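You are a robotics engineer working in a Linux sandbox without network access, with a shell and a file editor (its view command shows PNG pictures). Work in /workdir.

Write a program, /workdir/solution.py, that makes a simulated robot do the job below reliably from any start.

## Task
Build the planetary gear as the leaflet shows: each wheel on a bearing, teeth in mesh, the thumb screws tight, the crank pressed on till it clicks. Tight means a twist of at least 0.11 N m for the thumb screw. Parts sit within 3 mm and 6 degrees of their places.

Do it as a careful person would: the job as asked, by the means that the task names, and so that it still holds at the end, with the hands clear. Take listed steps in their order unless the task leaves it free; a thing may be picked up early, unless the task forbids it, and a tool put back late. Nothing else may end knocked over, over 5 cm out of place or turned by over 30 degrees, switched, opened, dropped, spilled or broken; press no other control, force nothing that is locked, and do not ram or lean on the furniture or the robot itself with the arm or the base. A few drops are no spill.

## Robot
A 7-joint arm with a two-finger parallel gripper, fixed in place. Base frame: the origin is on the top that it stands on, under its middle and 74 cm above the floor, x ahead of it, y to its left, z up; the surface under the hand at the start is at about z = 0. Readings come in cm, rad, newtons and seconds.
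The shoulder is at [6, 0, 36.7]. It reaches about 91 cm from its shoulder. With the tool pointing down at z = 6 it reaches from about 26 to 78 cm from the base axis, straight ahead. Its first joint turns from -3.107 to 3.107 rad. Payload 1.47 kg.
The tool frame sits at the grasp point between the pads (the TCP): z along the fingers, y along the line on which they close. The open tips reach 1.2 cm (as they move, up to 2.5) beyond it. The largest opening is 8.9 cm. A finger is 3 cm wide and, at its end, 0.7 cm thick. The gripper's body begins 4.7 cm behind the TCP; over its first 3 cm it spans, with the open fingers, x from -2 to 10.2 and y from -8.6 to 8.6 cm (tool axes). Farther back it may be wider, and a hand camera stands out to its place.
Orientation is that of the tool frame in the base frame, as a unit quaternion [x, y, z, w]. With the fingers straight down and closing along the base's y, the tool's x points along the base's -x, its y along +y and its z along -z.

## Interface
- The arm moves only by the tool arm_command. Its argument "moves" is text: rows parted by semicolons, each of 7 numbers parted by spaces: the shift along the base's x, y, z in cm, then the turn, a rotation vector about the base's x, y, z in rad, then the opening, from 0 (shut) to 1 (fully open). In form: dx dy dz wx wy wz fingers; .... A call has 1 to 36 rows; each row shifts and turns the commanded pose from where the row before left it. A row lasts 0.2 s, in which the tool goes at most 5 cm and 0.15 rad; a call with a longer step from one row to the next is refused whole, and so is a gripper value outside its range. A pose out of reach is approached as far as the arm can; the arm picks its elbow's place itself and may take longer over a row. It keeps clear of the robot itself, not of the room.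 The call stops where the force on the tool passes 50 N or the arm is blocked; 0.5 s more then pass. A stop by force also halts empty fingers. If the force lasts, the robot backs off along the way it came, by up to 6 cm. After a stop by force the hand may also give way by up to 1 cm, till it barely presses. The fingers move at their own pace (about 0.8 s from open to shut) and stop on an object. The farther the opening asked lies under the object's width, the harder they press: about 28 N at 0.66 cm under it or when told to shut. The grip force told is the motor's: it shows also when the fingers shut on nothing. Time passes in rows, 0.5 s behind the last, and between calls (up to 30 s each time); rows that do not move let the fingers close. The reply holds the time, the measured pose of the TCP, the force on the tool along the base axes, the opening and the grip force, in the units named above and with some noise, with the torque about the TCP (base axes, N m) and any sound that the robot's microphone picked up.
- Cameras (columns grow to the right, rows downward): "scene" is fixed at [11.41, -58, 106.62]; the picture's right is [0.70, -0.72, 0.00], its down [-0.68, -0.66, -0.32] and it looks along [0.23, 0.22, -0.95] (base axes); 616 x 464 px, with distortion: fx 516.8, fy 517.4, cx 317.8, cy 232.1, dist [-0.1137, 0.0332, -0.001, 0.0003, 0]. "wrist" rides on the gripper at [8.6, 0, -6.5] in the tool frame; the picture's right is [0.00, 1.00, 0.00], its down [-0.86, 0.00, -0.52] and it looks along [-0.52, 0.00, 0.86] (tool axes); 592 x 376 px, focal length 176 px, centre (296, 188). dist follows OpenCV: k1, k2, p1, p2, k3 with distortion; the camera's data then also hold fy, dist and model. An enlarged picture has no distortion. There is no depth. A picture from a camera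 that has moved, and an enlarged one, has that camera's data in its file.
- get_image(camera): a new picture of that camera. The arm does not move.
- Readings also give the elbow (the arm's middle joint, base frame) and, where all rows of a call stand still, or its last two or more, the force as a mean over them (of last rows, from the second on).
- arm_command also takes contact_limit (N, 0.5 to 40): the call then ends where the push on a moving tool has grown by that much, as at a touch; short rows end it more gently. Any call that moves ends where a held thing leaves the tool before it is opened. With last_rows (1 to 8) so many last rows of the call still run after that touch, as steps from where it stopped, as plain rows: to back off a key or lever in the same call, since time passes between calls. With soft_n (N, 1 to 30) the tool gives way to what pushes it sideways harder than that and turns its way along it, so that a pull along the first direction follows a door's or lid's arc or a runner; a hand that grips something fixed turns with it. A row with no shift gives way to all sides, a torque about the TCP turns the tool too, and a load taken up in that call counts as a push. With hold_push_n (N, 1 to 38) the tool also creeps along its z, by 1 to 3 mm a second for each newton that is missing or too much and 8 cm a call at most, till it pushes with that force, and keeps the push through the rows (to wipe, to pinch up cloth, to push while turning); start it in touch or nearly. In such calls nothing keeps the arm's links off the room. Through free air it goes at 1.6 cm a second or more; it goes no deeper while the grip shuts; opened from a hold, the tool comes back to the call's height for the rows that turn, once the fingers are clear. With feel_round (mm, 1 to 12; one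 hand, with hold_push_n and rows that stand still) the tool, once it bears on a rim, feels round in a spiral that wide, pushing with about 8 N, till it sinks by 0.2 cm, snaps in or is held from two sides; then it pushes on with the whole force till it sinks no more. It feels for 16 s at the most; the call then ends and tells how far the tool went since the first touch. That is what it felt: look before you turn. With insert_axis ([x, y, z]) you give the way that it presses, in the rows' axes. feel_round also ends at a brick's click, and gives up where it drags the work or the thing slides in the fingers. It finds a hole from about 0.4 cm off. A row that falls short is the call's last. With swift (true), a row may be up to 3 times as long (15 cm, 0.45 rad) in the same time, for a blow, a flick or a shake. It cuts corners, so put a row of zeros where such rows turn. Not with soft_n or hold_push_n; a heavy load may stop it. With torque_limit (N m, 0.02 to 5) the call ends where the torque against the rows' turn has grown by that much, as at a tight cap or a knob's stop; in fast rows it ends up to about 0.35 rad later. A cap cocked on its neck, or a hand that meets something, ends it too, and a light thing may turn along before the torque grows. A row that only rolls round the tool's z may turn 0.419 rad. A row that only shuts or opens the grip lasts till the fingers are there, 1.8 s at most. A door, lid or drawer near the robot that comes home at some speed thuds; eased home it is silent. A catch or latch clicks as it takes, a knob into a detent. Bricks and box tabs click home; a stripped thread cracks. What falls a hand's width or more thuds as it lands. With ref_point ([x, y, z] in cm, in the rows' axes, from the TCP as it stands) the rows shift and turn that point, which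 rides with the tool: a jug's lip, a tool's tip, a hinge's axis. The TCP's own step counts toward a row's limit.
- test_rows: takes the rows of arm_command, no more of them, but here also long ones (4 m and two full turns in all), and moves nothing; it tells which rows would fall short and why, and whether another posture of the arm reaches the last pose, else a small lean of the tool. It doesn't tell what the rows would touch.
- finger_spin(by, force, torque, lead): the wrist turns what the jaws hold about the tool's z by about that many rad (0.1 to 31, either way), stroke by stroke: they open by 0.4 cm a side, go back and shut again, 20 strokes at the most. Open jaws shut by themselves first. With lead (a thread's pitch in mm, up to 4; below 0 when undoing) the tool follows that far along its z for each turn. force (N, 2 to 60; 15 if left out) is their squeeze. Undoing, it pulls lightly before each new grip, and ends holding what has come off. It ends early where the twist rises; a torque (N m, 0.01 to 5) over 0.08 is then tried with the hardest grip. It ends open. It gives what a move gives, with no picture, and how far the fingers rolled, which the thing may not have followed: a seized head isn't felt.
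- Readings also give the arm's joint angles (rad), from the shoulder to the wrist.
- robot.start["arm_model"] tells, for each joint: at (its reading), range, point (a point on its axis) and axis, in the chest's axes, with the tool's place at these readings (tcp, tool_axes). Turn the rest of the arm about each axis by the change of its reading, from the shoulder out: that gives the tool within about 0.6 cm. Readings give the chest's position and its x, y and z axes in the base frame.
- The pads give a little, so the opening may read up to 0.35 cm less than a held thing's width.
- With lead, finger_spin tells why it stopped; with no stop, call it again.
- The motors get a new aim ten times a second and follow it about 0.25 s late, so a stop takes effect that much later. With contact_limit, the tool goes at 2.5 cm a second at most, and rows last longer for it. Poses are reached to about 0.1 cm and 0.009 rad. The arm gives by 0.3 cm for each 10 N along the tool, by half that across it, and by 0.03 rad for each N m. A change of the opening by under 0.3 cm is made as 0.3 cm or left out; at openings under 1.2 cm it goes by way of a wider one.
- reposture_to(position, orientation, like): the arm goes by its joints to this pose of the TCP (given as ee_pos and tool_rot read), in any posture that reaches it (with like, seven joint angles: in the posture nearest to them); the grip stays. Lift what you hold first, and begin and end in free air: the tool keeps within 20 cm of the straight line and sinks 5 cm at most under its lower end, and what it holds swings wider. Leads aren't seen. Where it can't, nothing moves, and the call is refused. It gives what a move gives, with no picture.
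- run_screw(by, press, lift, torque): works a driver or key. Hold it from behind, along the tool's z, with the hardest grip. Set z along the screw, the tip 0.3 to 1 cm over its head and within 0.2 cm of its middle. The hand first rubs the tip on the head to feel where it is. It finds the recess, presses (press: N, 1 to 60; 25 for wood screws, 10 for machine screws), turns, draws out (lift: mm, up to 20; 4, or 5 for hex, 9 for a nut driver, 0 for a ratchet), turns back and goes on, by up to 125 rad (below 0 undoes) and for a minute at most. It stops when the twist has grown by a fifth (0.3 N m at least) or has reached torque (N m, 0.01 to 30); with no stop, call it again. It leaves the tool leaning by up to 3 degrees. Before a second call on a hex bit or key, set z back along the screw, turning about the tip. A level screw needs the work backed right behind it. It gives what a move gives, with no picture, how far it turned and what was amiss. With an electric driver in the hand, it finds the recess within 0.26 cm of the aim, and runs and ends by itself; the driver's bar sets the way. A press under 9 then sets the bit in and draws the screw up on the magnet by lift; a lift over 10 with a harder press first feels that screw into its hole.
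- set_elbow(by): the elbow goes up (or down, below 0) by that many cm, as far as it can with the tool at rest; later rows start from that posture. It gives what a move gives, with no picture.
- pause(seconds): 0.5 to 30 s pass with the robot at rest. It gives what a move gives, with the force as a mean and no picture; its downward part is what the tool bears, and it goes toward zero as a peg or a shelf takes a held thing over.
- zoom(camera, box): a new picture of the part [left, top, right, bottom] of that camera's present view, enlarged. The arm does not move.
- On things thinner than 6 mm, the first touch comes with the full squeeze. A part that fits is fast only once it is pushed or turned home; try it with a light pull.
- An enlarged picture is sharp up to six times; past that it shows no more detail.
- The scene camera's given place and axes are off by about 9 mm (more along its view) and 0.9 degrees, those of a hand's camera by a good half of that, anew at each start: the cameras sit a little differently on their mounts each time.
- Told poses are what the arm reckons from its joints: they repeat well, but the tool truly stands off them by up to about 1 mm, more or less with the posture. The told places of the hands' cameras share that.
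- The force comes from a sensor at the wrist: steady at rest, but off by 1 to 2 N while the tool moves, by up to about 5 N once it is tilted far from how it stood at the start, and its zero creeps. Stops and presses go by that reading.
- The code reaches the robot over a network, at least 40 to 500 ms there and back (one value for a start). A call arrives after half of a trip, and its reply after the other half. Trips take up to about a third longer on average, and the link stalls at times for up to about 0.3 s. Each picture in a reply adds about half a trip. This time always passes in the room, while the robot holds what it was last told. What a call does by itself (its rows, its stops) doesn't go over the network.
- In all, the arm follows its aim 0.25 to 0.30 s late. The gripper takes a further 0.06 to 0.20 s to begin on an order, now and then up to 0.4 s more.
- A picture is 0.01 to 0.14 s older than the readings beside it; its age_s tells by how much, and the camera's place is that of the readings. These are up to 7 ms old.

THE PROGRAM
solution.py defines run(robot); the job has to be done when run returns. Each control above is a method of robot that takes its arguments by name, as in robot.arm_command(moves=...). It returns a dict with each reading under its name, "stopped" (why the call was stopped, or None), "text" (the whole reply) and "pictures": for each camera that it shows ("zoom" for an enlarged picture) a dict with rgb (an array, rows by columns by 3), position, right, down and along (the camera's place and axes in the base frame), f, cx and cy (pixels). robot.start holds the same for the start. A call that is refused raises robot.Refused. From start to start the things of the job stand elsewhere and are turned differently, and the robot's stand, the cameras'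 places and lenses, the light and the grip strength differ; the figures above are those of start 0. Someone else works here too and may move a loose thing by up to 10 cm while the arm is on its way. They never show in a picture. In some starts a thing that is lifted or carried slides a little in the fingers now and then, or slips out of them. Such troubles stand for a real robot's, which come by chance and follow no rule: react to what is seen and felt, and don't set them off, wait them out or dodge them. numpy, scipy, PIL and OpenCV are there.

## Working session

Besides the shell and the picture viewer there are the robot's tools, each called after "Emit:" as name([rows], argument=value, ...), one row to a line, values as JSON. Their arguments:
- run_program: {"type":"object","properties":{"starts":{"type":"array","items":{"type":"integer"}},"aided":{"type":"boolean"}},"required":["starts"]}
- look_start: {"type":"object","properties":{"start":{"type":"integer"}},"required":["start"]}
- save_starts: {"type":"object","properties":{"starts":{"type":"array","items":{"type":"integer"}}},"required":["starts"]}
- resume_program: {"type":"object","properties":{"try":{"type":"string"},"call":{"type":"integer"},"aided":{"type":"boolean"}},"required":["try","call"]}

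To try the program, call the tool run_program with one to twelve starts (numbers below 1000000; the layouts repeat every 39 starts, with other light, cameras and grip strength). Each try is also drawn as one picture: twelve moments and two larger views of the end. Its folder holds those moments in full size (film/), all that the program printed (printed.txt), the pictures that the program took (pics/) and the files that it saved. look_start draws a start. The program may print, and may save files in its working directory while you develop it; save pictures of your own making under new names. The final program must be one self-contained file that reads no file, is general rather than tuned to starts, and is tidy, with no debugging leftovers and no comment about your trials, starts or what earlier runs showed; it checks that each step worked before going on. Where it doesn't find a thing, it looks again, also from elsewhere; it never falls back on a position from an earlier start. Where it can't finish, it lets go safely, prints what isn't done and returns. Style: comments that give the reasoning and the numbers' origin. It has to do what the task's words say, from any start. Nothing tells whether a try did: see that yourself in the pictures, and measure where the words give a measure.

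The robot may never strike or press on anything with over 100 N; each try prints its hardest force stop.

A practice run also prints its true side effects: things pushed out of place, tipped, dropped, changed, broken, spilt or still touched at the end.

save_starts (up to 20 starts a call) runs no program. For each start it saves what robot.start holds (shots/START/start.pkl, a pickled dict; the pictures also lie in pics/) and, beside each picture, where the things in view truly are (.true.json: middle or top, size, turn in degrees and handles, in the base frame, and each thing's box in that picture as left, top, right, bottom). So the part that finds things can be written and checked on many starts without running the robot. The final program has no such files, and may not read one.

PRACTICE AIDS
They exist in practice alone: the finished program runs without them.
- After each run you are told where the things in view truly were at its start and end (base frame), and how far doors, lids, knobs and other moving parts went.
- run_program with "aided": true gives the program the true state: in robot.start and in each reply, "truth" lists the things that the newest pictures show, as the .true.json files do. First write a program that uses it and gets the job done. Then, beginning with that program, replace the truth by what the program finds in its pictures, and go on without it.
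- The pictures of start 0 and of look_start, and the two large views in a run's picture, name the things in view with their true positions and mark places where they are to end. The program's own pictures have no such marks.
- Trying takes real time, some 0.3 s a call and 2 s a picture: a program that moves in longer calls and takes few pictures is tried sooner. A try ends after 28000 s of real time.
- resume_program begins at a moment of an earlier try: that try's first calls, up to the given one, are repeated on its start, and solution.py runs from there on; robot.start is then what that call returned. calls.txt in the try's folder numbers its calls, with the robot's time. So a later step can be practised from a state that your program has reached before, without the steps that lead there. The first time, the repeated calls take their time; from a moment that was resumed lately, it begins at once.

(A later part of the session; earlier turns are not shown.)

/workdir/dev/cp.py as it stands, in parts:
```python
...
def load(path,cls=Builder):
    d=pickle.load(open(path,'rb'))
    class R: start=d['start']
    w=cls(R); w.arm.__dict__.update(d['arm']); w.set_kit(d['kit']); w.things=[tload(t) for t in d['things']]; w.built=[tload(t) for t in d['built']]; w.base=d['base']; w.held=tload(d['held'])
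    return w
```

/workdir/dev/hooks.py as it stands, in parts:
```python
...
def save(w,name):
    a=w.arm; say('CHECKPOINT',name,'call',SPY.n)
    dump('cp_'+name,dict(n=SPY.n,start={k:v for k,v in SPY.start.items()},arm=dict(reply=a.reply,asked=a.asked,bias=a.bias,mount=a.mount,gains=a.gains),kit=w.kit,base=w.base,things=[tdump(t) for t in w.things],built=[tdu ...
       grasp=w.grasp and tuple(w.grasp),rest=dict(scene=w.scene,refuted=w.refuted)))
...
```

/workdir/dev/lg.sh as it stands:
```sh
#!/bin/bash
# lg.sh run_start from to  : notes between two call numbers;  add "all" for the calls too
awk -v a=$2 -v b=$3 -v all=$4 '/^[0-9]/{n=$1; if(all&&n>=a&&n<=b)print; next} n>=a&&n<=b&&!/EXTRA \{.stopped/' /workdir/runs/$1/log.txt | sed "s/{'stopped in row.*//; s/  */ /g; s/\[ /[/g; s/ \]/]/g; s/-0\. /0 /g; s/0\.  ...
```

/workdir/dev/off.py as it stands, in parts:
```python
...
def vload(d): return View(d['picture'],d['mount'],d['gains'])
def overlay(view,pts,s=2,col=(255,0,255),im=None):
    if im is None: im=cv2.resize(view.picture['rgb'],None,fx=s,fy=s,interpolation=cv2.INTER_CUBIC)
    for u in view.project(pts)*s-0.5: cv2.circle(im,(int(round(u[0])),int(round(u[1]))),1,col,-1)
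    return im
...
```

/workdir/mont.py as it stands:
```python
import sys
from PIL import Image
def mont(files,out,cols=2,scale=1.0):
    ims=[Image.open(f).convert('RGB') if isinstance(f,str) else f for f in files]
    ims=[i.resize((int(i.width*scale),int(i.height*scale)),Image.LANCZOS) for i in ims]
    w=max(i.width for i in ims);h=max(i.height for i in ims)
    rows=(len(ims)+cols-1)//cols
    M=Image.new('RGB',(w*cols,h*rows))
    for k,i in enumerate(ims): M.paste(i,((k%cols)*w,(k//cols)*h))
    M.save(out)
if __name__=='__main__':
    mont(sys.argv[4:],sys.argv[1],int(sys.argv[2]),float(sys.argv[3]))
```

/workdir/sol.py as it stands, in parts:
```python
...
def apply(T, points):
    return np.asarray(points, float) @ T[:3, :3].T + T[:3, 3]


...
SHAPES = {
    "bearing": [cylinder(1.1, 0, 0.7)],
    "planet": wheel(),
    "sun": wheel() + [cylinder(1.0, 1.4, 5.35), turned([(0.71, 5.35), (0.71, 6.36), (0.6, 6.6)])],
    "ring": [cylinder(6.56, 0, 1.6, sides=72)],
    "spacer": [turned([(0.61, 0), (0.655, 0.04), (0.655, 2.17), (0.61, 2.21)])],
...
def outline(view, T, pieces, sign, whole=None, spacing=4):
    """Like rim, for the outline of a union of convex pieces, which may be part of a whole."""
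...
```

Emit:
run_program(starts=[9,18,15])

```text
start 9: the program ran to its end; ended at 1180 s after 721 calls; force stops 0; side effects: none; picture: runs/019_start9/film.png
truly, at the start (base frame, cm): skate bearing middle [21.0, -22.2, 1.8], turned 0.0 degrees; skate bearing middle [26.5, -22.2, 1.8], turned 0.0 degrees; skate bearing middle [32.0, -22.2, 1.8], turned 0.0 degrees; skate bearing middle [37.5, -22.2, 1.8], turned 0.0 degrees; planet gear middle [21.7, -15.2, 1.5], turned 0.0 degrees; brass spacer middle [59.0, -10.6, 1.9], turned 137.0 degrees; planet gear middle [48.9, 4.6, 1.5], turned -127.0 degrees; brass spacer middle [42.9, -27.1, 1.9], turned 47.0 degrees; planet gear middle [31.2, -14.7, 1.5], turned 13.0 degrees; brass spacer middle [78.8, -25.0, 1.9], turned -25.0 degrees; sun gear middle [53.4, -23.1, 4.1], turned -141.0 degrees; ring gear middle [29.0, -3.2, 1.6], turned 0.0 degrees; carrier bridge middle [73.1, -1.2, 1.2], turned -153.0 degrees; thumb screw middle [72.7, -24.4, 1.7], turned 84.0 degrees; thumb screw middle [80.6, -14.2, 0.9], turned -92.0 degrees; thumb screw middle [67.6, -16.1, 1.7], turned 140.0 degrees
truly, at the end (base frame, cm): skate bearing middle [21.0, -22.2, 1.8], turned 0.0 degrees; skate bearing middle [32.0, -22.2, 1.8], turned 0.0 degrees; skate bearing middle [37.5, -22.2, 1.8], turned 0.0 degrees; planet gear middle [21.7, -15.2, 1.5], turned 0.0 degrees; brass spacer middle [59.0, -10.6, 1.9], turned 137.0 degrees; planet gear middle [48.9, 4.6, 1.5], turned -127.0 degrees; brass spacer middle [42.9, -27.1, 1.9], turned 47.0 degrees; planet gear middle [31.2, -14.7, 1.5], turned 13.0 degrees; brass spacer middle [78.8, -25.0, 1.9], turned -25.0 degrees; sun gear middle [48.5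, -7.2, 6.3], turned -136.0 degrees; ring gear middle [29.0, -3.2, 1.6], turned 0.0 degrees; carrier bridge middle [73.1, -1.2, 1.2], turned -153.0 degrees; thumb screw middle [45.3, -9.0, 6.8], turned -120.0 degrees; thumb screw middle [51.6, -9.0, 6.8], turned -42.0 degrees; thumb screw middle [48.4, -3.6, 6.8], turned 162.0 degrees; hand crank middle [51.0, -7.2, 10.4], turned -1.0 degrees
start 9
0 135; 7 180; 13 428; 14 724; 15 1043; 16 1178; DONE

start 18: the program ran to its end; ended at 1001 s after 651 calls; force stops 0; side effects: none; picture: runs/019_start18/film.png
truly, at the start (base frame, cm): skate bearing middle [2.7, -27.0, 1.8], turned -45.0 degrees; skate bearing middle [6.6, -30.9, 1.8], turned -45.0 degrees; skate bearing middle [10.5, -34.8, 1.8], turned -45.0 degrees; skate bearing middle [14.3, -38.7, 1.8], turned -45.0 degrees; planet gear middle [12.8, -25.5, 1.5], turned -92.0 degrees; brass spacer middle [41.6, -27.2, 1.9], turned -44.0 degrees; planet gear middle [38.7, -22.0, 1.2], turned -28.0 degrees; brass spacer middle [38.0, -68.5, 1.9], turned -151.0 degrees; planet gear middle [24.9, -58.7, 1.1], turned -166.0 degrees; brass spacer middle [47.0, -52.4, 1.9], turned -14.0 degrees; sun gear middle [22.9, -47.4, 4.1], turned 48.0 degrees; ring gear middle [21.8, -19.2, 1.6], turned -45.0 degrees; carrier bridge middle [54.7, -49.9, 1.2], turned -51.0 degrees; thumb screw middle [47.7, -65.9, 0.9], turned -73.0 degrees; thumb screw middle [36.9, -65.0, 1.7], turned 63.0 degrees; thumb screw middle [36.4, -52.8, 1.7], turned 135.0 degrees
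truly, at the end (base frame, cm): skate bearing middle [2.7, -27.1, 1.8], turned -45.0 degrees; skate bearing middle [10.5, -34.9, 1.8], turned -45.0 degrees; skate bearing middle [14.4, -38.7, 1.8], turned -45.0 degrees; planet gear middle [12.8, -25.6, 1.5], turned -92.0 degrees; brass spacer middle [41.6, -27.2, 1.9], turned -44.0 degrees; planet gear middle [38.8, -22.0, 1.2], turned -28.0 degrees; brass spacer middle [38.1, -68.5, 1.9], turned -151.0 degrees; planet gear middle [24.9, -58.8, 1.1], turned -166.0 degrees; brass spacer middle [47.1, -52.5, 1.9], turned -14.0 degrees; sun gear middle [32.8, -35.9, 6.3], turned 62.0 degrees; ring gear middle [21.8, -19.3, 1.6], turned -45.0 degrees; carrier bridge middle [54.8, -50.0, 1.2], turned -51.0 degrees; thumb screw middle [29.3, -35.0, 6.8], turned -141.0 degrees; thumb screw middle [35.3, -33.3, 6.8], turned 20.0 degrees; thumb screw middle [30.6, -39.5, 4.0], turned 48.0 degrees; hand crank middle [44.6, -44.9, 1.9], turned 10.0 degrees
start 18
0 127; 7 171; 13 419; 14 708; screw: the screw does not stand on its pin
screw: the fingers cannot get at the screw
screw: the fingers cannot get at the screw
screw: the fingers cannot get at the screw
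screw: the fingers cannot get at the screw
screw: the fingers cannot get at the screw
screw: the fingers cannot get at the screw
screw: the fingers cannot get at the screw
END Trouble('the screw could not be fitted')

start 15: the program ran to its end; ended at 1351 s after 747 calls; force stops 0; side effects: none; picture: runs/019_start15/film.png
truly, at the start (base frame, cm): skate bearing middle [2.7, -27.0, 1.8], turned -45.0 degrees; skate bearing middle [6.6, -30.9, 1.8], turned -45.0 degrees; skate bearing middle [10.5, -34.8, 1.8], turned -45.0 degrees; skate bearing middle [14.3, -38.7, 1.8], turned -45.0 degrees; planet gear middle [5.8, -39.5, 1.2], turned 33.0 degrees; brass spacer middle [44.2, -62.3, 1.9], turned -91.0 degrees; planet gear middle [19.3, -44.3, 1.5], turned 162.0 degrees; brass spacer middle [30.0, -60.0, 1.9], turned -62.0 degrees; planet gear middle [18.0, -31.2, 1.5], turned 120.0 degrees; brass spacer middle [47.7, -36.5, 1.9], turned 32.0 degrees; sun gear middle [24.0, -59.0, 3.6], turned -134.0 degrees; ring gear middle [21.8, -19.2, 1.6], turned -45.0 degrees; carrier bridge middle [52.6, -42.0, 1.2], turned -105.0 degrees; thumb screw middle [33.8, -20.8, 1.7], turned 93.0 degrees; thumb screw middle [34.9, -68.6, 0.9], turned -89.0 degrees; thumb screw middle [55.3, -50.6, 1.7], turned 173.0 degrees
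truly, at the end (base frame, cm): skate bearing middle [2.7, -27.1, 1.8], turned -45.0 degrees; skate bearing middle [6.6, -31.0, 1.8], turned -45.0 degrees; skate bearing middle [10.5, -34.9, 1.8], turned -45.0 degrees; planet gear middle [5.8, -39.6, 1.1], turned 32.0 degrees; brass spacer middle [44.2, -62.4, 1.9], turned -91.0 degrees; planet gear middle [19.3, -44.4, 1.5], turned 162.0 degrees; brass spacer middle [30.0, -60.0, 1.9], turned -62.0 degrees; planet gear middle [18.1, -31.3, 1.5], turned 120.0 degrees; brass spacer middle [47.7, -36.6, 1.9], turned 32.0 degrees; sun gear middle [32.8, -35.9, 6.3], turned -59.0 degrees; ring gear middle [21.8, -19.3, 1.6], turned -45.0 degrees; carrier bridge middle [52.7, -42.1, 1.2], turned -105.0 degrees; thumb screw middle [33.7, -39.3, 6.8], turned -64.0 degrees; thumb screw middle [35.3, -33.3, 6.8], turned 23.0 degrees; thumb screw middle [29.3, -34.9, 6.8], turned -149.0 degrees; hand crank middle [34.6, -37.6, 10.4], turned -44.0 degrees
start 15
0 164; 7 221; 13 555; 14 865; 15 1208; 16 1349; DONE
```

```bash
cd /workdir; grep "# over" runs/019_start9/log.txt | sed 's/  */ /g' | cut -c1-110; for s in 9 18 15; do echo == $s; grep "# free\|# head\|# tap\|TROUBLE\|BUILT\|# worked\|# lowered\|# stir\|# pressed\|# plan screw" runs/019_start$s/log.txt | sed 's/  */ /g' | cut -c1-130; done
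```

```text
# over 0 [-0.05, 0.08, 0.18] None [51.48 -8.84 9.87]
# over 1 [-0.09, 0.1, 0.18] None [51.48 -8.84 9.87]
# over 2 [-0.05, 0.06, 0.19] None [51.48 -8.85 9.87]
# over 3 [-0.07, 0.09, 0.16] None [51.48 -8.85 9.87]
# over 4 [-0.04, 0.06, 0.21] None [51.49 -8.85 9.87]
# over 5 [-0.07, 0.08, 0.21] None [51.49 -8.85 9.87]
# over 6 [-0.05, 0.07, 0.2] None [51.49 -8.85 9.87]
# over 7 [-0.06, 0.09, 0.25] None [51.49 -8.84 9.87]
# over 8 [-0.03, 0.08, 0.28] None [51.49 -8.85 9.87]
# over 9 [-0.05, 0.05, 0.25] None [51.49 -8.84 9.87]
# over 10 [-0.07, 0.07, 0.23] None [51.49 -8.83 9.87]
# over 11 [-0.04, 0.08, 0.22] None [51.48 -8.8 9.87]
# over 12 [-0.04, 0.08, 0.17] None [51.48 -8.77 9.84]
# over 13 [-0.03, 0.03, 0.15] None [51.5 -8.81 9.84]
# over 14 [-0.03, 0.05, 0.22] None [51.49 -8.83 9.85]
# over 15 [-0.05, 0.06, 0.27] None [51.49 -8.81 9.85]
# over 16 [-0.05, 0.07, 0.3] None [51.49 -8.78 9.85]
# over 17 [-0.03, 0.08, 0.24] None [51.49 -8.8 9.85]
# over 18 [-0.06, 0.07, 0.23] None [51.5 -8.8 9.85]
# over 19 [-0.04, 0.06, 0.19] None [51.49 -8.83 9.85]
# over 20 [-0.06, 0.06, 0.16] None [51.5 -8.86 9.85]
# over 21 [-0.06, 0.05, 0.14] None [51.5 -8.83 9.85]
== 9
# lowered 3.02 [-0.08 -0.48]
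# lowered 2.83 [0.01 0.09]
# stir 0.2 [-0.01 0.01 -0.01] [0.3 1.2 5.6]
# worked bearing 2.79
# pressed -0.02
# BUILT bearing t 135.3 base [-0.01 0.02 0.03] 0.0
# lowered -0.08 [0.01 0.04]
# worked sun -0.08
# pressed -0.09
# BUILT sun t 180.1 base [-0.02 0.01 0.01] 0.0
# plan screw direct ('cost', 1.12, 'open', 3.1, 'z.up', -0.71, 'cam', 0.71)
# tap [0. 0.] [ 0.01 -0.08 -0.42] 0.73 [-0.1 -0.1 0.2]
# head 159 0.77 [ 0.08 -0.08 6.19]
# free 29.06 True
# head 271 0.8 [ 0. -0.07 5.63]
# BUILT screw t 428.3 base [-0.03 0.04 -0. ] 0.0
# plan screw direct None
# plan screw grasp lying ('cost', 0.82, 'open', 3.1, 'z.up', -0.97, 'cam', 0.26)
# plan screw direct ('cost', 1.12, 'open', 3.1, 'z.up', -0.71, 'cam', 0.71)
# tap [0. 0.] [ 0.04 0.03 -0.36] 0.64 [-0.1 0.2 -0.1]
# head 320 0.84 [-0.01 0.02 6.08]
# free 29.06 True
# head 437 0.81 [-0.02 0.09 5.64]
# BUILT screw t 724.0 base [-0.04 -0. -0. ] 0.0
# plan screw direct None
# plan screw grasp lying None
# plan screw awkwa lying ('cost', 1.1, 'open', 3.72, 'z.up', -0.96, 'cam', 0.3)
# plan screw direct ('cost', 1.12, 'open', 3.1, 'z.up', -0.71, 'cam', 0.71)
# tap [0. 0.] [ 0.04 0.03 -0.29] 0.62 [ 0.1 -0.1 -0.2]
# head 491 0.77 [ 0.03 -0.01 6.05]
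# free 28.35 True
# head 631 0.77 [-0.03 -0.07 5.61]
# BUILT screw t 1043.4 base [-0.04 -0.01 0. ] 0.0
# lowered 1.18 [-0.07 -0.44]
# lowered 0.16 [ 0.09 -0.02]
# stir 0.2 [-0.02 -0.03 -0.02] [ 0. -0.4 5.2]
# worked crank 0.14
# pressed -0.01
# BUILT crank t 1178.3 base [-0.06 -0.05 0.01] 0.0
== 18
# lowered 2.96 [-0.23 0.32]
# lowered 2.95 [-0.02 -0.03]
# stir 0.2 [ 0.07 0.13 -0.21] [2.8 0.1 1.4]
# worked bearing 2.23
# pressed 0.03
# BUILT bearing t 127.1 base [-0.01 -0.01 0. ] 0.0
# lowered 2.34 [-0.02 -0.02]
# stir 0.18 [-0.04 0.12 -0.29] [ 0.2 -0.2 0.1]
# lowered -0.02 [-0.05 0.05]
# worked sun -0.02
# pressed -0.06
# BUILT sun t 171.3 base [-0.02 -0. -0. ] 0.0
# plan screw direct ('cost', 1.32, 'open', 3.1, 'z.up', -0.71, 'cam', 0.71)
# tap [0. 0.] [0.02 0.01 0.24] 0.03 [ 0.4 0.2 -0.3]
# tap [-0.1 -0.03] [-0.1 -0.03 -0.29] 0.58 [-0.2 1.1 0. ]
# head 172 0.71 [ 0.11 -0.08 6.16]
# free 29.06 True
# head 283 0.71 [ 0.06 -0.03 5.77]
# BUILT screw t 418.9 base [-0.05 0.05 -0.03] 0.0
# plan screw direct None
# plan screw grasp lying None
# plan screw awkwa lying ('cost', 1.35, 'open', 3.12, 'z.up', -0.85, 'cam', 0.52)
# plan screw direct ('cost', 1.12, 'open', 3.1, 'z.up', -0.71, 'cam', 0.71)
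# tap [0. 0.] [ 0.03 -0.01 -0.34] 0.64 [-0.5 2. 0.8]
# head 339 0.81 [ 0.02 -0.01 6.1 ]
# free 29.06 True
# head 455 0.83 [0.11 0.03 5.74]
# BUILT screw t 708.5 base [ 0.04 0.01 -0.02] 0.0
# plan screw direct ('cost', 1.12, 'open', 3.1, 'z.up', -0.71, 'cam', 0.71)
# tap [0. 0.] [-0.25 0.38 0.7 ] -0.36 [0. 0.2 0. ]
# tap [-0.05 0.09] [-0.25 0.39 0.77] -0.5 [0.1 0.4 0.3]
# tap [ 0.05 -0.09] [-0.27 0.44 0.79] -0.5 [0.5 0.3 0.1]
# tap [0.05 0.09] [-0.41 0.59 -0.26] 0.47 [0. 0.4 0.2]
# head 489 0.42 [-0.06 -0.03 5.49]
# TROUBLE the screw does not stand on its pin
# plan screw direct None
# plan screw grasp lying None
# plan screw awkwa lying None
# plan screw direct None
# plan screw grasp lying None
# plan screw awkwa lying None
# TROUBLE the fingers cannot get at the screw
# plan screw direct None
# plan screw grasp lying None
# plan screw awkwa lying None
# plan screw direct None
# plan screw grasp lying None
# plan screw awkwa lying None
# TROUBLE the fingers cannot get at the screw
# plan screw direct None
# plan screw grasp lying None
# plan screw awkwa lying None
# plan screw direct None
# plan screw grasp lying None
# plan screw awkwa lying None
# TROUBLE the fingers cannot get at the screw
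# plan screw direct None
# plan screw grasp lying None
# plan screw awkwa lying None
# plan screw direct None
# plan screw grasp lying None
# plan screw awkwa lying None
# TROUBLE the fingers cannot get at the screw
# plan screw direct None
# plan screw grasp lying None
# plan screw awkwa lying None
# plan screw direct None
# plan screw grasp lying None
# plan screw awkwa lying None
# TROUBLE the fingers cannot get at the screw
# plan screw direct None
# plan screw grasp lying None
# plan screw awkwa lying None
# plan screw direct None
# plan screw grasp lying None
# plan screw awkwa lying None
# TROUBLE the fingers cannot get at the screw
# plan screw direct None
# plan screw grasp lying None
# plan screw awkwa lying None
# plan screw direct None
# plan screw grasp lying None
# plan screw awkwa lying None
# TROUBLE the fingers cannot get at the screw
== 15
# lowered 3.06 [-0.4 -0.23]
# lowered 2.87 [0. 0.06]
# stir 0.2 [0. 0. 0.] [-0.8 1.2 6.2]
# worked bearing 2.87
# pressed -0.0
# BUILT bearing t 163.6 base [ 0.01 -0.01 0.02] 0.0
# lowered 0.5 [0.04 0. ]
# stir 0.18 [-0.06 0.02 -0.22] [ 1.2 -1.2 -0.2]
# worked sun -0.03
# pressed -0.08
# BUILT sun t 220.9 base [-0.01 -0.01 0. ] 0.0
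# plan screw direct None
# plan screw grasp lying None
# plan screw awkwa lying ('cost', 1.22, 'open', 3.1, 'z.up', -0.76, 'cam', 0.64)
# plan screw direct ('cost', 1.12, 'open', 3.1, 'z.up', -0.71, 'cam', 0.71)
# tap [0. 0.] [-0.05 -0.01 -0.3 ] 0.59 [-0.1 0.9 0.2]
# head 190 0.67 [ 0.09 -0.11 6.25]
# free 29.06 True
# head 303 0.76 [ 0.02 -0.03 5.65]
# BUILT screw t 554.9 base [-0.06 0.09 -0.01] 0.01
# plan screw direct None
# plan screw grasp lying ('cost', 0.56, 'open', 3.1, 'z.up', -1.0, 'cam', 0.0)
# plan screw direct ('cost', 1.12, 'open', 3.1, 'z.up', -0.71, 'cam', 0.71)
# tap [0. 0.] [ 0.02 0.04 -0.33] 0.61 [-1.7 2. 0. ]
# head 353 0.82 [0.04 0.03 6.07]
# free 29.06 True
# head 468 0.79 [0.08 0.06 5.63]
# BUILT screw t 865.3 base [-0.08 0.15 0.01] 0.01
# plan screw direct None
# plan screw grasp lying ('cost', 0.76, 'open', 3.1, 'z.up', -1.0, 'cam', 0.0)
# plan screw direct None
# plan screw grasp lying ('cost', 0.56, 'open', 3.1, 'z.up', -1.0, 'cam', 0.0)
# plan screw direct ('cost', 1.12, 'open', 3.1, 'z.up', -0.71, 'cam', 0.71)
# tap [0. 0.] [0.01 0.03 0.15] 0.22 [-0.1 0. -0.1]
# tap [-0.05 0.09] [-0.09 0.07 -0.3 ] 0.62 [ 0.2 -0.2 0. ]
# head 539 0.67 [-0.02 -0.01 6.07]
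# free 29.06 True
# head 656 0.75 [ 0.08 -0.02 5.71]
# BUILT screw t 1207.7 base [0.01 0.11 0.01] 0.0
# lowered 1.21 [-0.29 -0.34]
# lowered 0.19 [ 0. -0.03]
# stir 0.2 [-0.01 -0.02 -0.03] [ 0.4 -0.1 4.8]
# worked crank 0.15
# pressed -0.0
# BUILT crank t 1349.0 base [-0.01 0.09 -0. ] 0.0
```

```bash
cd /workdir && grep "# stroke" runs/019_start18/log.txt | sed 's/  */ /g' | cut -c1-200 | sed -n '1,4p;18,32p'; grep -n "torque_limit" runs/019_start18/log.txt | sed -n '1,2p;24,28p' | cut -c1-330
```

```text
# stroke 0.0 1.4 None [-0.05, 0.06, 0.02] [-4. 3.3 2.8]
# stroke 1.4 1.41 None [-0.03, 0.06, 0.01] [-4.8 3.6 2.9]
# stroke 2.81 1.41 None [-0.03, 0.01, 0.01] [-2.4 3. 1.7]
# stroke 4.22 1.4 None [0.02, 0.15, 0.01] [-3.2 4.4 2.7]
# stroke 23.92 1.4 None [-0.08, -0.04, 0.01] [-2.5 3.4 1.9]
# stroke 25.32 1.41 None [-0.06, 0.03, 0.01] [-1.5 4.4 1.6]
# stroke 26.73 1.41 None [-0.02, 0.07, 0.0] [-3.4 1.9 -0.2]
# stroke 28.13 1.4 None [-0.05, -0.03, -0.01] [-2.2 3.5 1.5]
# stroke 29.53 1.4 None [0.16, 0.12, 0.02] [-3.6 2.4 2.3]
# stroke 30.93 1.4 None [-0.01, 0.14, 0.01] [-2.5 3.1 1.9]
# stroke 32.33 1.4 None [0.11, 0.1, 0.0] [-2.2 2.8 1.3]
# stroke 33.73 1.39 None [-0.03, 0.08, 0.01] [-2.3 2.9 1.5]
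# stroke 35.12 1.39 None [0.15, 0.17, 0.0] [-3.9 2.9 2.1]
# stroke 36.51 1.34 stopped in row 28: the torque grew by the amount asked; the commanded pose is now the measured one [-0.08, 0.05, -0.17] [-0.2 0.9 -0.1]
# stroke 0.0 1.4 None [0.09, 0.03, 0.0] [-2. 2.6 -0.3]
# stroke 1.4 1.41 None [0.02, 0.01, 0.0] [-0.4 3.5 0.9]
# stroke 2.8 1.41 None [0.11, 0.04, 0.0] [-1. 2.8 -0.5]
# stroke 4.22 1.4 None [0.15, -0.01, 0.0] [-2.4 3.1 1.7]
# stroke 5.62 1.41 None [-0.02, 0.06, 0.0] [ 0.8 2.9 -0.5]
252:176 arm_com 4 {'torque_limit': 0.16} t236.4 [35.14 -33.26 10.02] F[-4.0 3.3 2.8] T[-0.05 0.06 0.02] o1.85 g28.2 q[-0.5 0.4 -0.3 2.3 0.2 0.5 2.0]  
257:180 arm_com 4 {'torque_limit': 0.16} t242.0 [35.11 -33.27 10.01] F[-4.8 3.6 2.9] T[-0.03 0.06 0.01] o1.85 g28.2 q[-0.5 0.4 -0.3 2.3 0.2 0.5 2.0]  
367:268 arm_com 28 {'torque_limit': 0.16} t383.9 [35.2 -33.27 9.96] F[-2.2 2.8 1.3] T[0.11 0.1 0.0] o1.85 g27.8 q[-0.4 0.4 -0.4 2.3 0.3 0.5 2.0]  
372:272 arm_com 28 {'torque_limit': 0.16} t394.2 [35.2 -33.28 10.03] F[-2.3 2.9 1.5] T[-0.03 0.08 0.01] o1.85 g27.8 q[-0.4 0.4 -0.4 2.3 0.3 0.5 2.0]  
377:276 arm_com 28 {'torque_limit': 0.16} t405.1 [35.14 -33.29 9.96] F[-3.9 2.9 2.1] T[0.15 0.17 0.0] o1.85 g27.6 q[-0.4 0.4 -0.4 2.3 0.3 0.5 1.9]  
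382:280 arm_com 28 {'torque_limit': 0.16} t416.6 [35.22 -33.28 9.99] F[-0.2 0.9 -0.1] T[-0.08 0.05 -0.17] o1.85 g27.8 q[-0.4 0.4 -0.4 2.3 0.3 0.5 1.9] stopped in row 28: the torque grew by the amount asked 
470:344 arm_com 4 {'torque_limit': 0.16} t526.3 [29.28 -34.96 9.89] F[-2.0 2.6 -0.3] T[0.09 0.03 0.0] o1.85 g28.0 q[-1.1 0.3 0.1 2.4 -0.1 0.4 0.0]  
```

```bash
cd /workdir && W=200 dev/lg.sh 019_start18 456 492 all; ls runs/019_start18 | grep -v pkl | tr '\n' ' ' | cut -c1-900
```

```text
456 1 t710.4 [29.31 -35.01 13.97] F[0.3 -0.1 -0.3] T[0.01 0.04 -0.03] o8.88 g0.2 q[-1.3 0.2 0.3 2.4 -0.1 0.5 -1.2] 
457 6 t713.0 [28.49 -54.93 10.32] F[0.7 0.3 -0.1] T[-0.04 0.1 -0.02] o8.88 g0.0 q[-1.4 0.7 0.2 1.7 -0.2 0.7 -1.3] 
458 zoom
459 3 t715.1 [34.87 -53.0 10.16] F[0.2 -0.7 -0.2] T[0.08 0.03 -0.02] o8.88 g0.0 q[-1.3 0.8 0.2 1.6 -0.2 0.8 -1.2] 
460 zoom
# examine 460 screw 0.79 merit 1.45 [14.71 -8.21 1.76] tilt 90.0
# plan screw direct ('cost', 1.12, 'open', 3.1, 'z.up', -0.71, 'cam', 0.71)
461 1 t718.0 [34.88 -52.97 10.12] F[0.2 0.0 -0.5] T[-0.01 0.02 -0.02] o3.14 g0.0 q[-1.3 0.8 0.2 1.6 -0.2 0.8 -1.2] 
462 10 t720.6 [35.44 -53.96 7.92] F[0.7 0.2 -0.5] T[0.01 0.06 0.03] o3.14 g0.1 q[-1.6 1.3 0.6 1.0 0.1 1.4 -2.1] 
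463 zoom
# fit 463 screw 0.83 [0.1 0.13 0 0 0 0.]
464 1 t721.7 [35.47 -53.87 5.91] F[0.7 0.0 -0.3] T[0.02 0.06 0.04] o3.14 g0.1 q[-1.6 1.3 0.6 1.0 0.1 1.3 -2.1] 
465 6 {lim4} t724.3 [35.46 -53.92 3.64] F[0.9 0.1 0.2] T[0.01 0.05 0.04] o3.14 g0.1 q[-1.6 1.4 0.6 0.9 0.1 1.3 -2.2] 
466 1 t726.3 [35.56 -53.85 3.69] F[0.5 0.3 0.3] T[0.0 0.11 0.04] o1.82 g27.5 q[-1.6 1.4 0.6 0.9 0.1 1.3 -2.1] 
# picked screw 1.82 [0.03 0 0.06 0 0 -0.]
467 3 t727.5 [35.6 -53.85 5.41] F[0.7 0.1 -0.4] T[0.0 0.08 0.03] o1.82 g27.4 q[-1.6 1.3 0.6 0.9 0.1 1.3 -2.1] 
# goal 0.31
468 23 t732.8 [34.74 -41.19 15.34] F[0.4 -0.2 -0.4] T[0.0 0.06 0.02] o1.82 g27.7 q[-1.0 1.1 -0.0 1.0 0.1 1.9 0.1] 
469 zoom
# fit 469 screw 0.54 [0.11 0 0.05 0 0.01 -0.01]
# fit 469 screw 0.53 [-0.08 0 -0.07 0 -0.02 -0.]
# fit 469 screw 0.6 [0.13 0.04 0.04 0 0.14 0.]
# fit 469 screw 0.54 [-0.14 0.01 -0.07 0 -0.11 0.]
# fit 469 screw 0.2 [-0.06 -0.01 -0.3 0 0 0.]
# fit 469 screw 0.6 [0.13 0.04 0.03 0 0.13 0.]
# fit 469 screw 0.23 [-0.04 -0.01 -0.26 0 -0.14 -0.]
# fit 469 screw 0.15 [-0.02 0.04 -0.65 0 -0.01 0.]
# fit 469 screw 0.13 [0 0.03 -0.68 0 0.13 0.01]
# fit 469 screw 0.14 [-0.03 0.03 -0.61 0 -0.14 -0.]
# fit 469 screw 0.11 [0.11 -0.02 -1.03 0 0 -0.]
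# fit 469 screw 0.08 [0.08 -0.03 -1.06 0 0.14 0.]
# fit 469 screw 0.13 [0.05 -0.07 -0.99 0 -0.15 -0.01]
# fit 469 screw 0.58 [0 0.04 0.03 0 0.14 0.]
470 zoom
# locate 470 [0.01 -0.03 0.01] 0.0 0.92
471 2 t736.1 [34.73 -41.1 10.36] F[1.1 0.3 -0.5] T[-0.02 0.12 0.12] o1.82 g28.2 q[-1.0 1.4 -0.0 0.5 0.1 2.1 0.1] {'out of reach approached as far as the arm can': 'row 2 (row 2: the arm is stretched; 
472 1 t736.9 [34.67 -41.1 10.24] F[0.7 0.1 -0.7] T[0.01 0.08 0.06] o1.82 g27.7 q[-1.0 1.5 0.0 0.4 0.0 2.1 0.1] {'out of reach approached as far as the arm can': 'row 1 (row 1: the arm is stretched; sh
473 1 t737.7 [34.71 -40.99 10.21] F[0.7 0.1 -0.8] T[0.02 0.09 0.06] o1.82 g28.0 q[-1.0 1.5 0.0 0.4 0.0 2.2 0.1] {'out of reach approached as far as the arm can': 'row 1 (row 1: the arm is stretched; s
474 2 t738.7 [34.7 -41.0 10.21] F[0.6 0.1 -0.9] T[0.02 0.09 0.06] o1.82 g28.1 q[-1.0 1.5 0.0 0.4 0.0 2.2 0.1] 
475 10 {lim2.5} t740.1 [34.67 -40.97 9.46] F[0.9 0.2 -0.5] T[-0.01 0.1 0.08] o1.82 g27.9 q[-1.0 1.5 0.0 0.4 0.0 2.2 0.1] {'out of reach approached as far as the arm can': 'row 4 (row 4: the arm is str
476 5 t741.7 [34.59 -40.87 9.8] F[0.6 0.3 -0.9] T[0.01 0.08 0.06] o1.82 g28.3 q[-1.0 1.4 0.0 0.5 0.0 2.1 0.1] 
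# tap [0 0.] [-0.25 0.38 0.7] -0.36 [0 0.2 0.]
477 8 {lim2.5} t743.3 [34.51 -40.83 9.6] F[0.7 0.4 -0.6] T[-0.03 0.08 0.09] o1.82 g28.5 q[-1.0 1.5 0.0 0.4 0.0 2.2 0.1] {'out of reach approached as far as the arm can': 'row 5 (row 5: the arm is stre
478 5 t745.1 [34.59 -40.86 9.87] F[0.7 0.5 -0.6] T[-0.04 0.09 0.1] o1.82 g27.5 q[-1.0 1.5 0.0 0.4 0.0 2.2 0.1] 
# tap [-0.05 0.09] [-0.25 0.39 0.77] -0.5 [0.1 0.4 0.3]
479 9 {lim2.5} t746.3 [34.57 -40.82 9.6] F[0.6 0.0 -0.8] T[0.02 0.09 0.05] o1.82 g27.9 q[-1.0 1.5 0.0 0.4 0.0 2.1 0.1] {'out of reach approached as far as the arm can': 'row 3 (row 3: the arm is stret
480 5 t747.9 [34.57 -40.81 9.89] F[1.1 0.4 -0.8] T[-0.01 0.13 0.12] o1.82 g28.1 q[-1.0 1.4 0.0 0.5 0.0 2.1 0.1] 
# tap [0.05 -0.09] [-0.27 0.44 0.79] -0.5 [0.5 0.3 0.1]
481 9 {lim2.5} t750.5 [34.45 -40.67 8.63] F[0.5 0.2 -0.7] T[-0.01 0.08 0.06] o1.82 g27.8 q[-1.0 1.5 0.0 0.5 0.0 2.1 0.1] 
482 5 t752.1 [34.43 -40.66 8.84] F[0.6 0.5 -0.7] T[-0.04 0.08 0.09] o1.82 g28.0 q[-1.0 1.5 0.0 0.5 0.0 2.1 0.1] 
# tap [0.05 0.09] [-0.41 0.59 -0.26] 0.47 [0 0.4 0.2]
483 1 t753.0 [34.43 -40.62 8.56] F[0.6 0.4 -0.5] T[-0.03 0.07 0.07] o1.82 g28.1 q[-1.0 1.5 0.0 0.3 0.0 2.2 0.1] 
484 1 t754.4 [34.43 -40.63 8.57] F[0.5 0.5 -0.4] T[-0.03 0.07 0.07] o2.51 g0.1 q[-1.0 1.5 0.0 0.3 0.0 2.2 0.1] 
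485 5 t756.0 [34.51 -40.79 14.89] F[0.8 0.5 -1.0] T[0.02 0.12 0.1] o2.51 g0.1 q[-1.0 1.3 0.1 0.6 0.0 2.2 0.1] 
486 1 t756.8 [34.52 -40.8 14.9] F[0.8 0.3 -0.7] T[0.02 0.13 0.1] o2.51 g0.0 q[-1.0 1.3 0.1 0.6 0.0 2.2 0.1] 
487 13 t760.0 [33.7 -39.28 13.9] F[0.1 0.3 0.0] T[-0.05 0.01 -0.02] o2.51 g0.0 q[-1.1 0.3 0.1 2.2 -0.1 0.6 -0.3] 
488 zoom
# locate 488 [0.04 -0.01 0.02] -0.0 0.98
489 zoom
# head 489 0.42 [-0.06 -0.03 5.49]
# TROUBLE the screw does not stand on its pin
490 1 t761.2 [33.7 -39.33 15.0] F[0.3 0.2 -0.4] T[-0.03 0.04 -0.02] o2.51 g0.0 q[-1.1 0.3 0.1 2.2 -0.1 0.6 -0.3] 
491 1 t762.6 [33.72 -39.31 14.99] F[0.3 0.2 -0.4] T[-0.03 0.03 -0.02] o8.88 g0.1 q[-1.1 0.3 0.1 2.2 -0.1 0.6 -0.3] 
492 7 t765.5 [8.86 -34.0 21.43] F[0.4 0.2 -0.5] T[-0.05 0.04 -0.02] o8.88 g0.1 q[-1.4 -0.3 -0.1 2.7 -0.0 0.7 -0.6] 
after7.png calls.txt ex135.jpg ex139.jpg ex288.jpg ex313.jpg ex460.jpg ex50.jpg ex508.jpg ex512.jpg ex531.jpg ex535.jpg ex554.jpg ex558.jpg ex577.jpg ex581.jpg ex600.jpg ex604.jpg ex623.jpg ex627.jpg ex646.jpg ex650.jpg ex99.jpg film film.png fit102.jpg fit108.jpg fit146.jpg fit152.jpg fit291.jpg fit304.jpg fit317.jpg fit325.jpg fit463.jpg fit469.jpg fit56.jpg fit62.jpg head172.jpg head283.jpg head339.jpg head455.jpg head489.jpg loc109.jpg loc123.jpg loc153.jpg loc171.jpg loc326.jpg loc338.jpg loc470.jpg loc488.jpg loc63.jpg loc79.jpg log.txt pics printed.txt solution.py 
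```

```bash
cd /workdir && python3 - <<'EOF'
import sys; sys.path.insert(0,'/workdir/dev')
from off import *
d=pickle.load(open('runs/019_start18/fit469.pkl','rb')); v=vload(d['view'])
a=overlay(v,apply(d['old'],outline(v,d['old'],SHAPES['screw'],0,spacing=8)[0]),1); b=overlay(v,apply(d['pose'],outline(v,d['pose'],SHAPES['screw'],0,spacing=8)[0]),1)
Image.fromarray(np.vstack([np.hstack([v.picture['rgb'],a]),np.hstack([b,np.array(Image.open('runs/019_start18/ex508.jpg').resize((592,376)))])])).save('v/a.png')
EOF
for s in 017_start* 019_start*; do :; done; for d in runs/017_start* runs/019_start*; do awk -v S=${d##*/} '/^# fit [0-9]* screw/{if(n!=$3){first=$0}; n=$3; last=$0} /^# tap/{if(n&&!done[n]){done[n]=1; print S, substr(first,7), "|", substr(last,16)}}' $d/log.txt; done | sed 's/  */ /g; s/\[ /[/g; s/ \]/]/g; s/screw//g' | cut -c1-140
```

```text
017_start0 668  0.49 [-0.02 0.06 -0.27 0. 0.01 0.] | 0.53 [-0. -0.04 -0.18 0. 0.17 -0.01]
017_start0 729  0.71 [0.07 0.04 -0.03 -0. -0.01 0.] | 0.7 [0. 0.04 -0.02 -0. -0.02 0.01]
017_start0 778  0.82 [0.04 0.05 -0.27 0. -0.01 0.] | 0.82 [0.01 0.06 -0.26 0. -0.01 -0.]
017_start10 643  0.71 [0.1 0.04 -0.15 -0. 0. 0.] | 0.7 [0. 0.02 -0.12 -0. -0.01 0.01]
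017_start10 729  0.81 [-0.02 0.04 -0.2 0. -0.01 0.] | 0.81 [-0. 0.04 -0.2 0. -0.02 -0.]
017_start13 656  0.56 [0.13 -0.03 -0.06 0. -0. -0.] | 0.53 [0.01 -0.03 -0.07 0. 0.01 -0.01]
017_start13 714  0.87 [0.07 0.08 -0.25 -0. -0. -0.] | 0.86 [0.01 0.09 -0.25 -0. -0.01 -0.01]
017_start13 782  0.64 [0.01 -0.03 -0.14 0. -0.02 0.] | 0.64 [-0. -0.04 -0.15 0. -0.03 0.]
017_start15 612  0.79 [0.16 0.04 -0.12 0. -0.01 0.] | 0.77 [0. 0.05 -0.13 0. -0.02 0.]
017_start15 678  0.73 [0.18 0.04 -0.05 -0. -0.02 0.] | 0.68 [0.01 0.04 -0.07 -0. -0.01 -0.]
017_start17 718  0.61 [0.2 0.02 -0.03 0. -0.01 0.] | 0.58 [0. 0.01 -0.04 0. -0.01 0.]
017_start17 779  0.73 [0.1 0.06 -0.06 -0. -0.04 0.01] | 0.72 [0. 0.06 -0.05 -0. -0.06 0.01]
017_start17 840  0.73 [-0.06 -0.03 -0.17 0. 0.01 -0.] | 0.72 [-0. -0.04 -0.18 0. 0.01 -0.]
017_start19 713  0.67 [0.15 0.08 -0.02 0. -0.01 0.01] | 0.65 [0.01 0.08 -0.02 0. -0.03 0.01]
017_start19 779  0.63 [0.17 0.04 -0.1 0. -0.02 0.] | 0.61 [-0. 0.05 -0.2 -0. -0.01 0.]
017_start19 820  0.62 [0.01 0.05 -0.14 0. -0. 0.] | 0.62 [-0. 0.05 -0.14 0. 0. 0.01]
017_start2 663  0.71 [0.12 0.02 -0.04 0. -0. -0.] | 0.7 [0. 0.04 -0.03 0. -0.01 -0.]
017_start2 729  0.72 [0.13 0.02 -0.22 -0. 0.01 -0.] | 0.7 [0.01 0.02 -0.23 -0. -0.01 0.]
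017_start2 791  0.75 [0.12 0.02 -0.04 0. -0.01 0.] | 0.74 [0. 0.01 -0.04 0. -0.02 0.]
017_start4 701  0.77 [0.08 -0.02 -0.33 0. 0. 0.] | 0.75 [0.01 -0.07 -0.32 -0. -0. 0.]
017_start4 786  0.54 [-0.01 0.01 -0.16 0. -0. 0.] | 0.54 [-0. 0.01 -0.16 0. 0. 0.]
017_start4 891  0.79 [0.11 0. -0.16 -0. -0.01 -0.] | 0.78 [0. -0. -0.13 -0. -0.01 0.]
017_start45 750  0.47 [0.17 0. 0.01 -0. 0.02 0.] | 0.45 [0. -0. -0.01 -0. 0.05 0.]
017_start45 828  0.63 [0.08 0.03 -0.06 0. -0.04 0.] | 0.63 [0.01 0.03 -0.07 -0. -0.06 0.01]
017_start51 668  0.54 [0.14 0.07 -0.03 -0. 0.01 0.01] | 0.52 [0. 0.07 -0.03 -0. 0.04 0.01]
017_start51 709  0.55 [0.14 -0.12 0.02 0. 0.02 -0.01] | 0.54 [0.01 -0.13 0.01 -0. 0.04 -0.01]
017_start51 771  0.85 [0.09 0.04 -0.06 -0. -0.02 0.] | 0.84 [0.01 0.04 -0.11 -0.01 -0.04 0.]
017_start8 613  0.69 [0.22 0.01 -0.1 0. 0. -0.] | 0.64 [0.01 0.01 -0.11 0. -0.01 -0.]
017_start8 677  0.76 [0.03 0.06 -0.03 -0. -0.02 0.] | 0.76 [0. 0.06 -0.03 -0. -0.02 0.]
017_start8 739  0.66 [0.03 0.02 -0.17 0. -0.01 0.] | 0.66 [0. 0.02 -0.17 0. -0.03 0.]
019_start15 172  0.56 [0.16 0.05 -0.08 -0. 0.01 -0.] | 0.53 [-0. 0.06 -0.08 -0. 0.02 -0.]
019_start15 339  0.66 [0.12 -0. -0.03 -0. -0. -0.] | 0.64 [0. -0.01 -0.04 -0. -0.01 -0.]
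019_start15 525  0.67 [0.17 0. -0.07 -0. 0. -0.] | 0.64 [0. -0.01 -0.09 0. 0.02 -0.]
019_start18 152  0.55 [0.2 -0.01 -0.14 -0. -0.01 -0.] | 0.52 [0. 0.02 -0.15 -0. -0.01 -0.]
019_start18 325  0.67 [0.19 0.04 -0.07 -0. -0. 0.] | 0.64 [-0. 0.04 -0.1 -0. 0.03 0.]
019_start18 469  0.54 [0.11 -0. 0.05 -0. 0.01 -0.01] | 0.58 [0. 0.04 0.03 -0. 0.14 0.]
019_start9 146  0.5 [-0.04 0.07 -0.25 0. -0.01 0.] | 0.5 [-0. 0.08 -0.25 0. -0.01 0.]
019_start9 307  0.7 [0.14 -0.05 -0.03 -0. 0.02 -0.] | 0.69 [0. -0.06 -0.04 -0. 0.06 -0.01]
019_start9 479  0.61 [0.04 -0.07 -0.07 0. 0. -0.] | 0.61 [0. -0.08 -0.07 0. 0. 0.]
```

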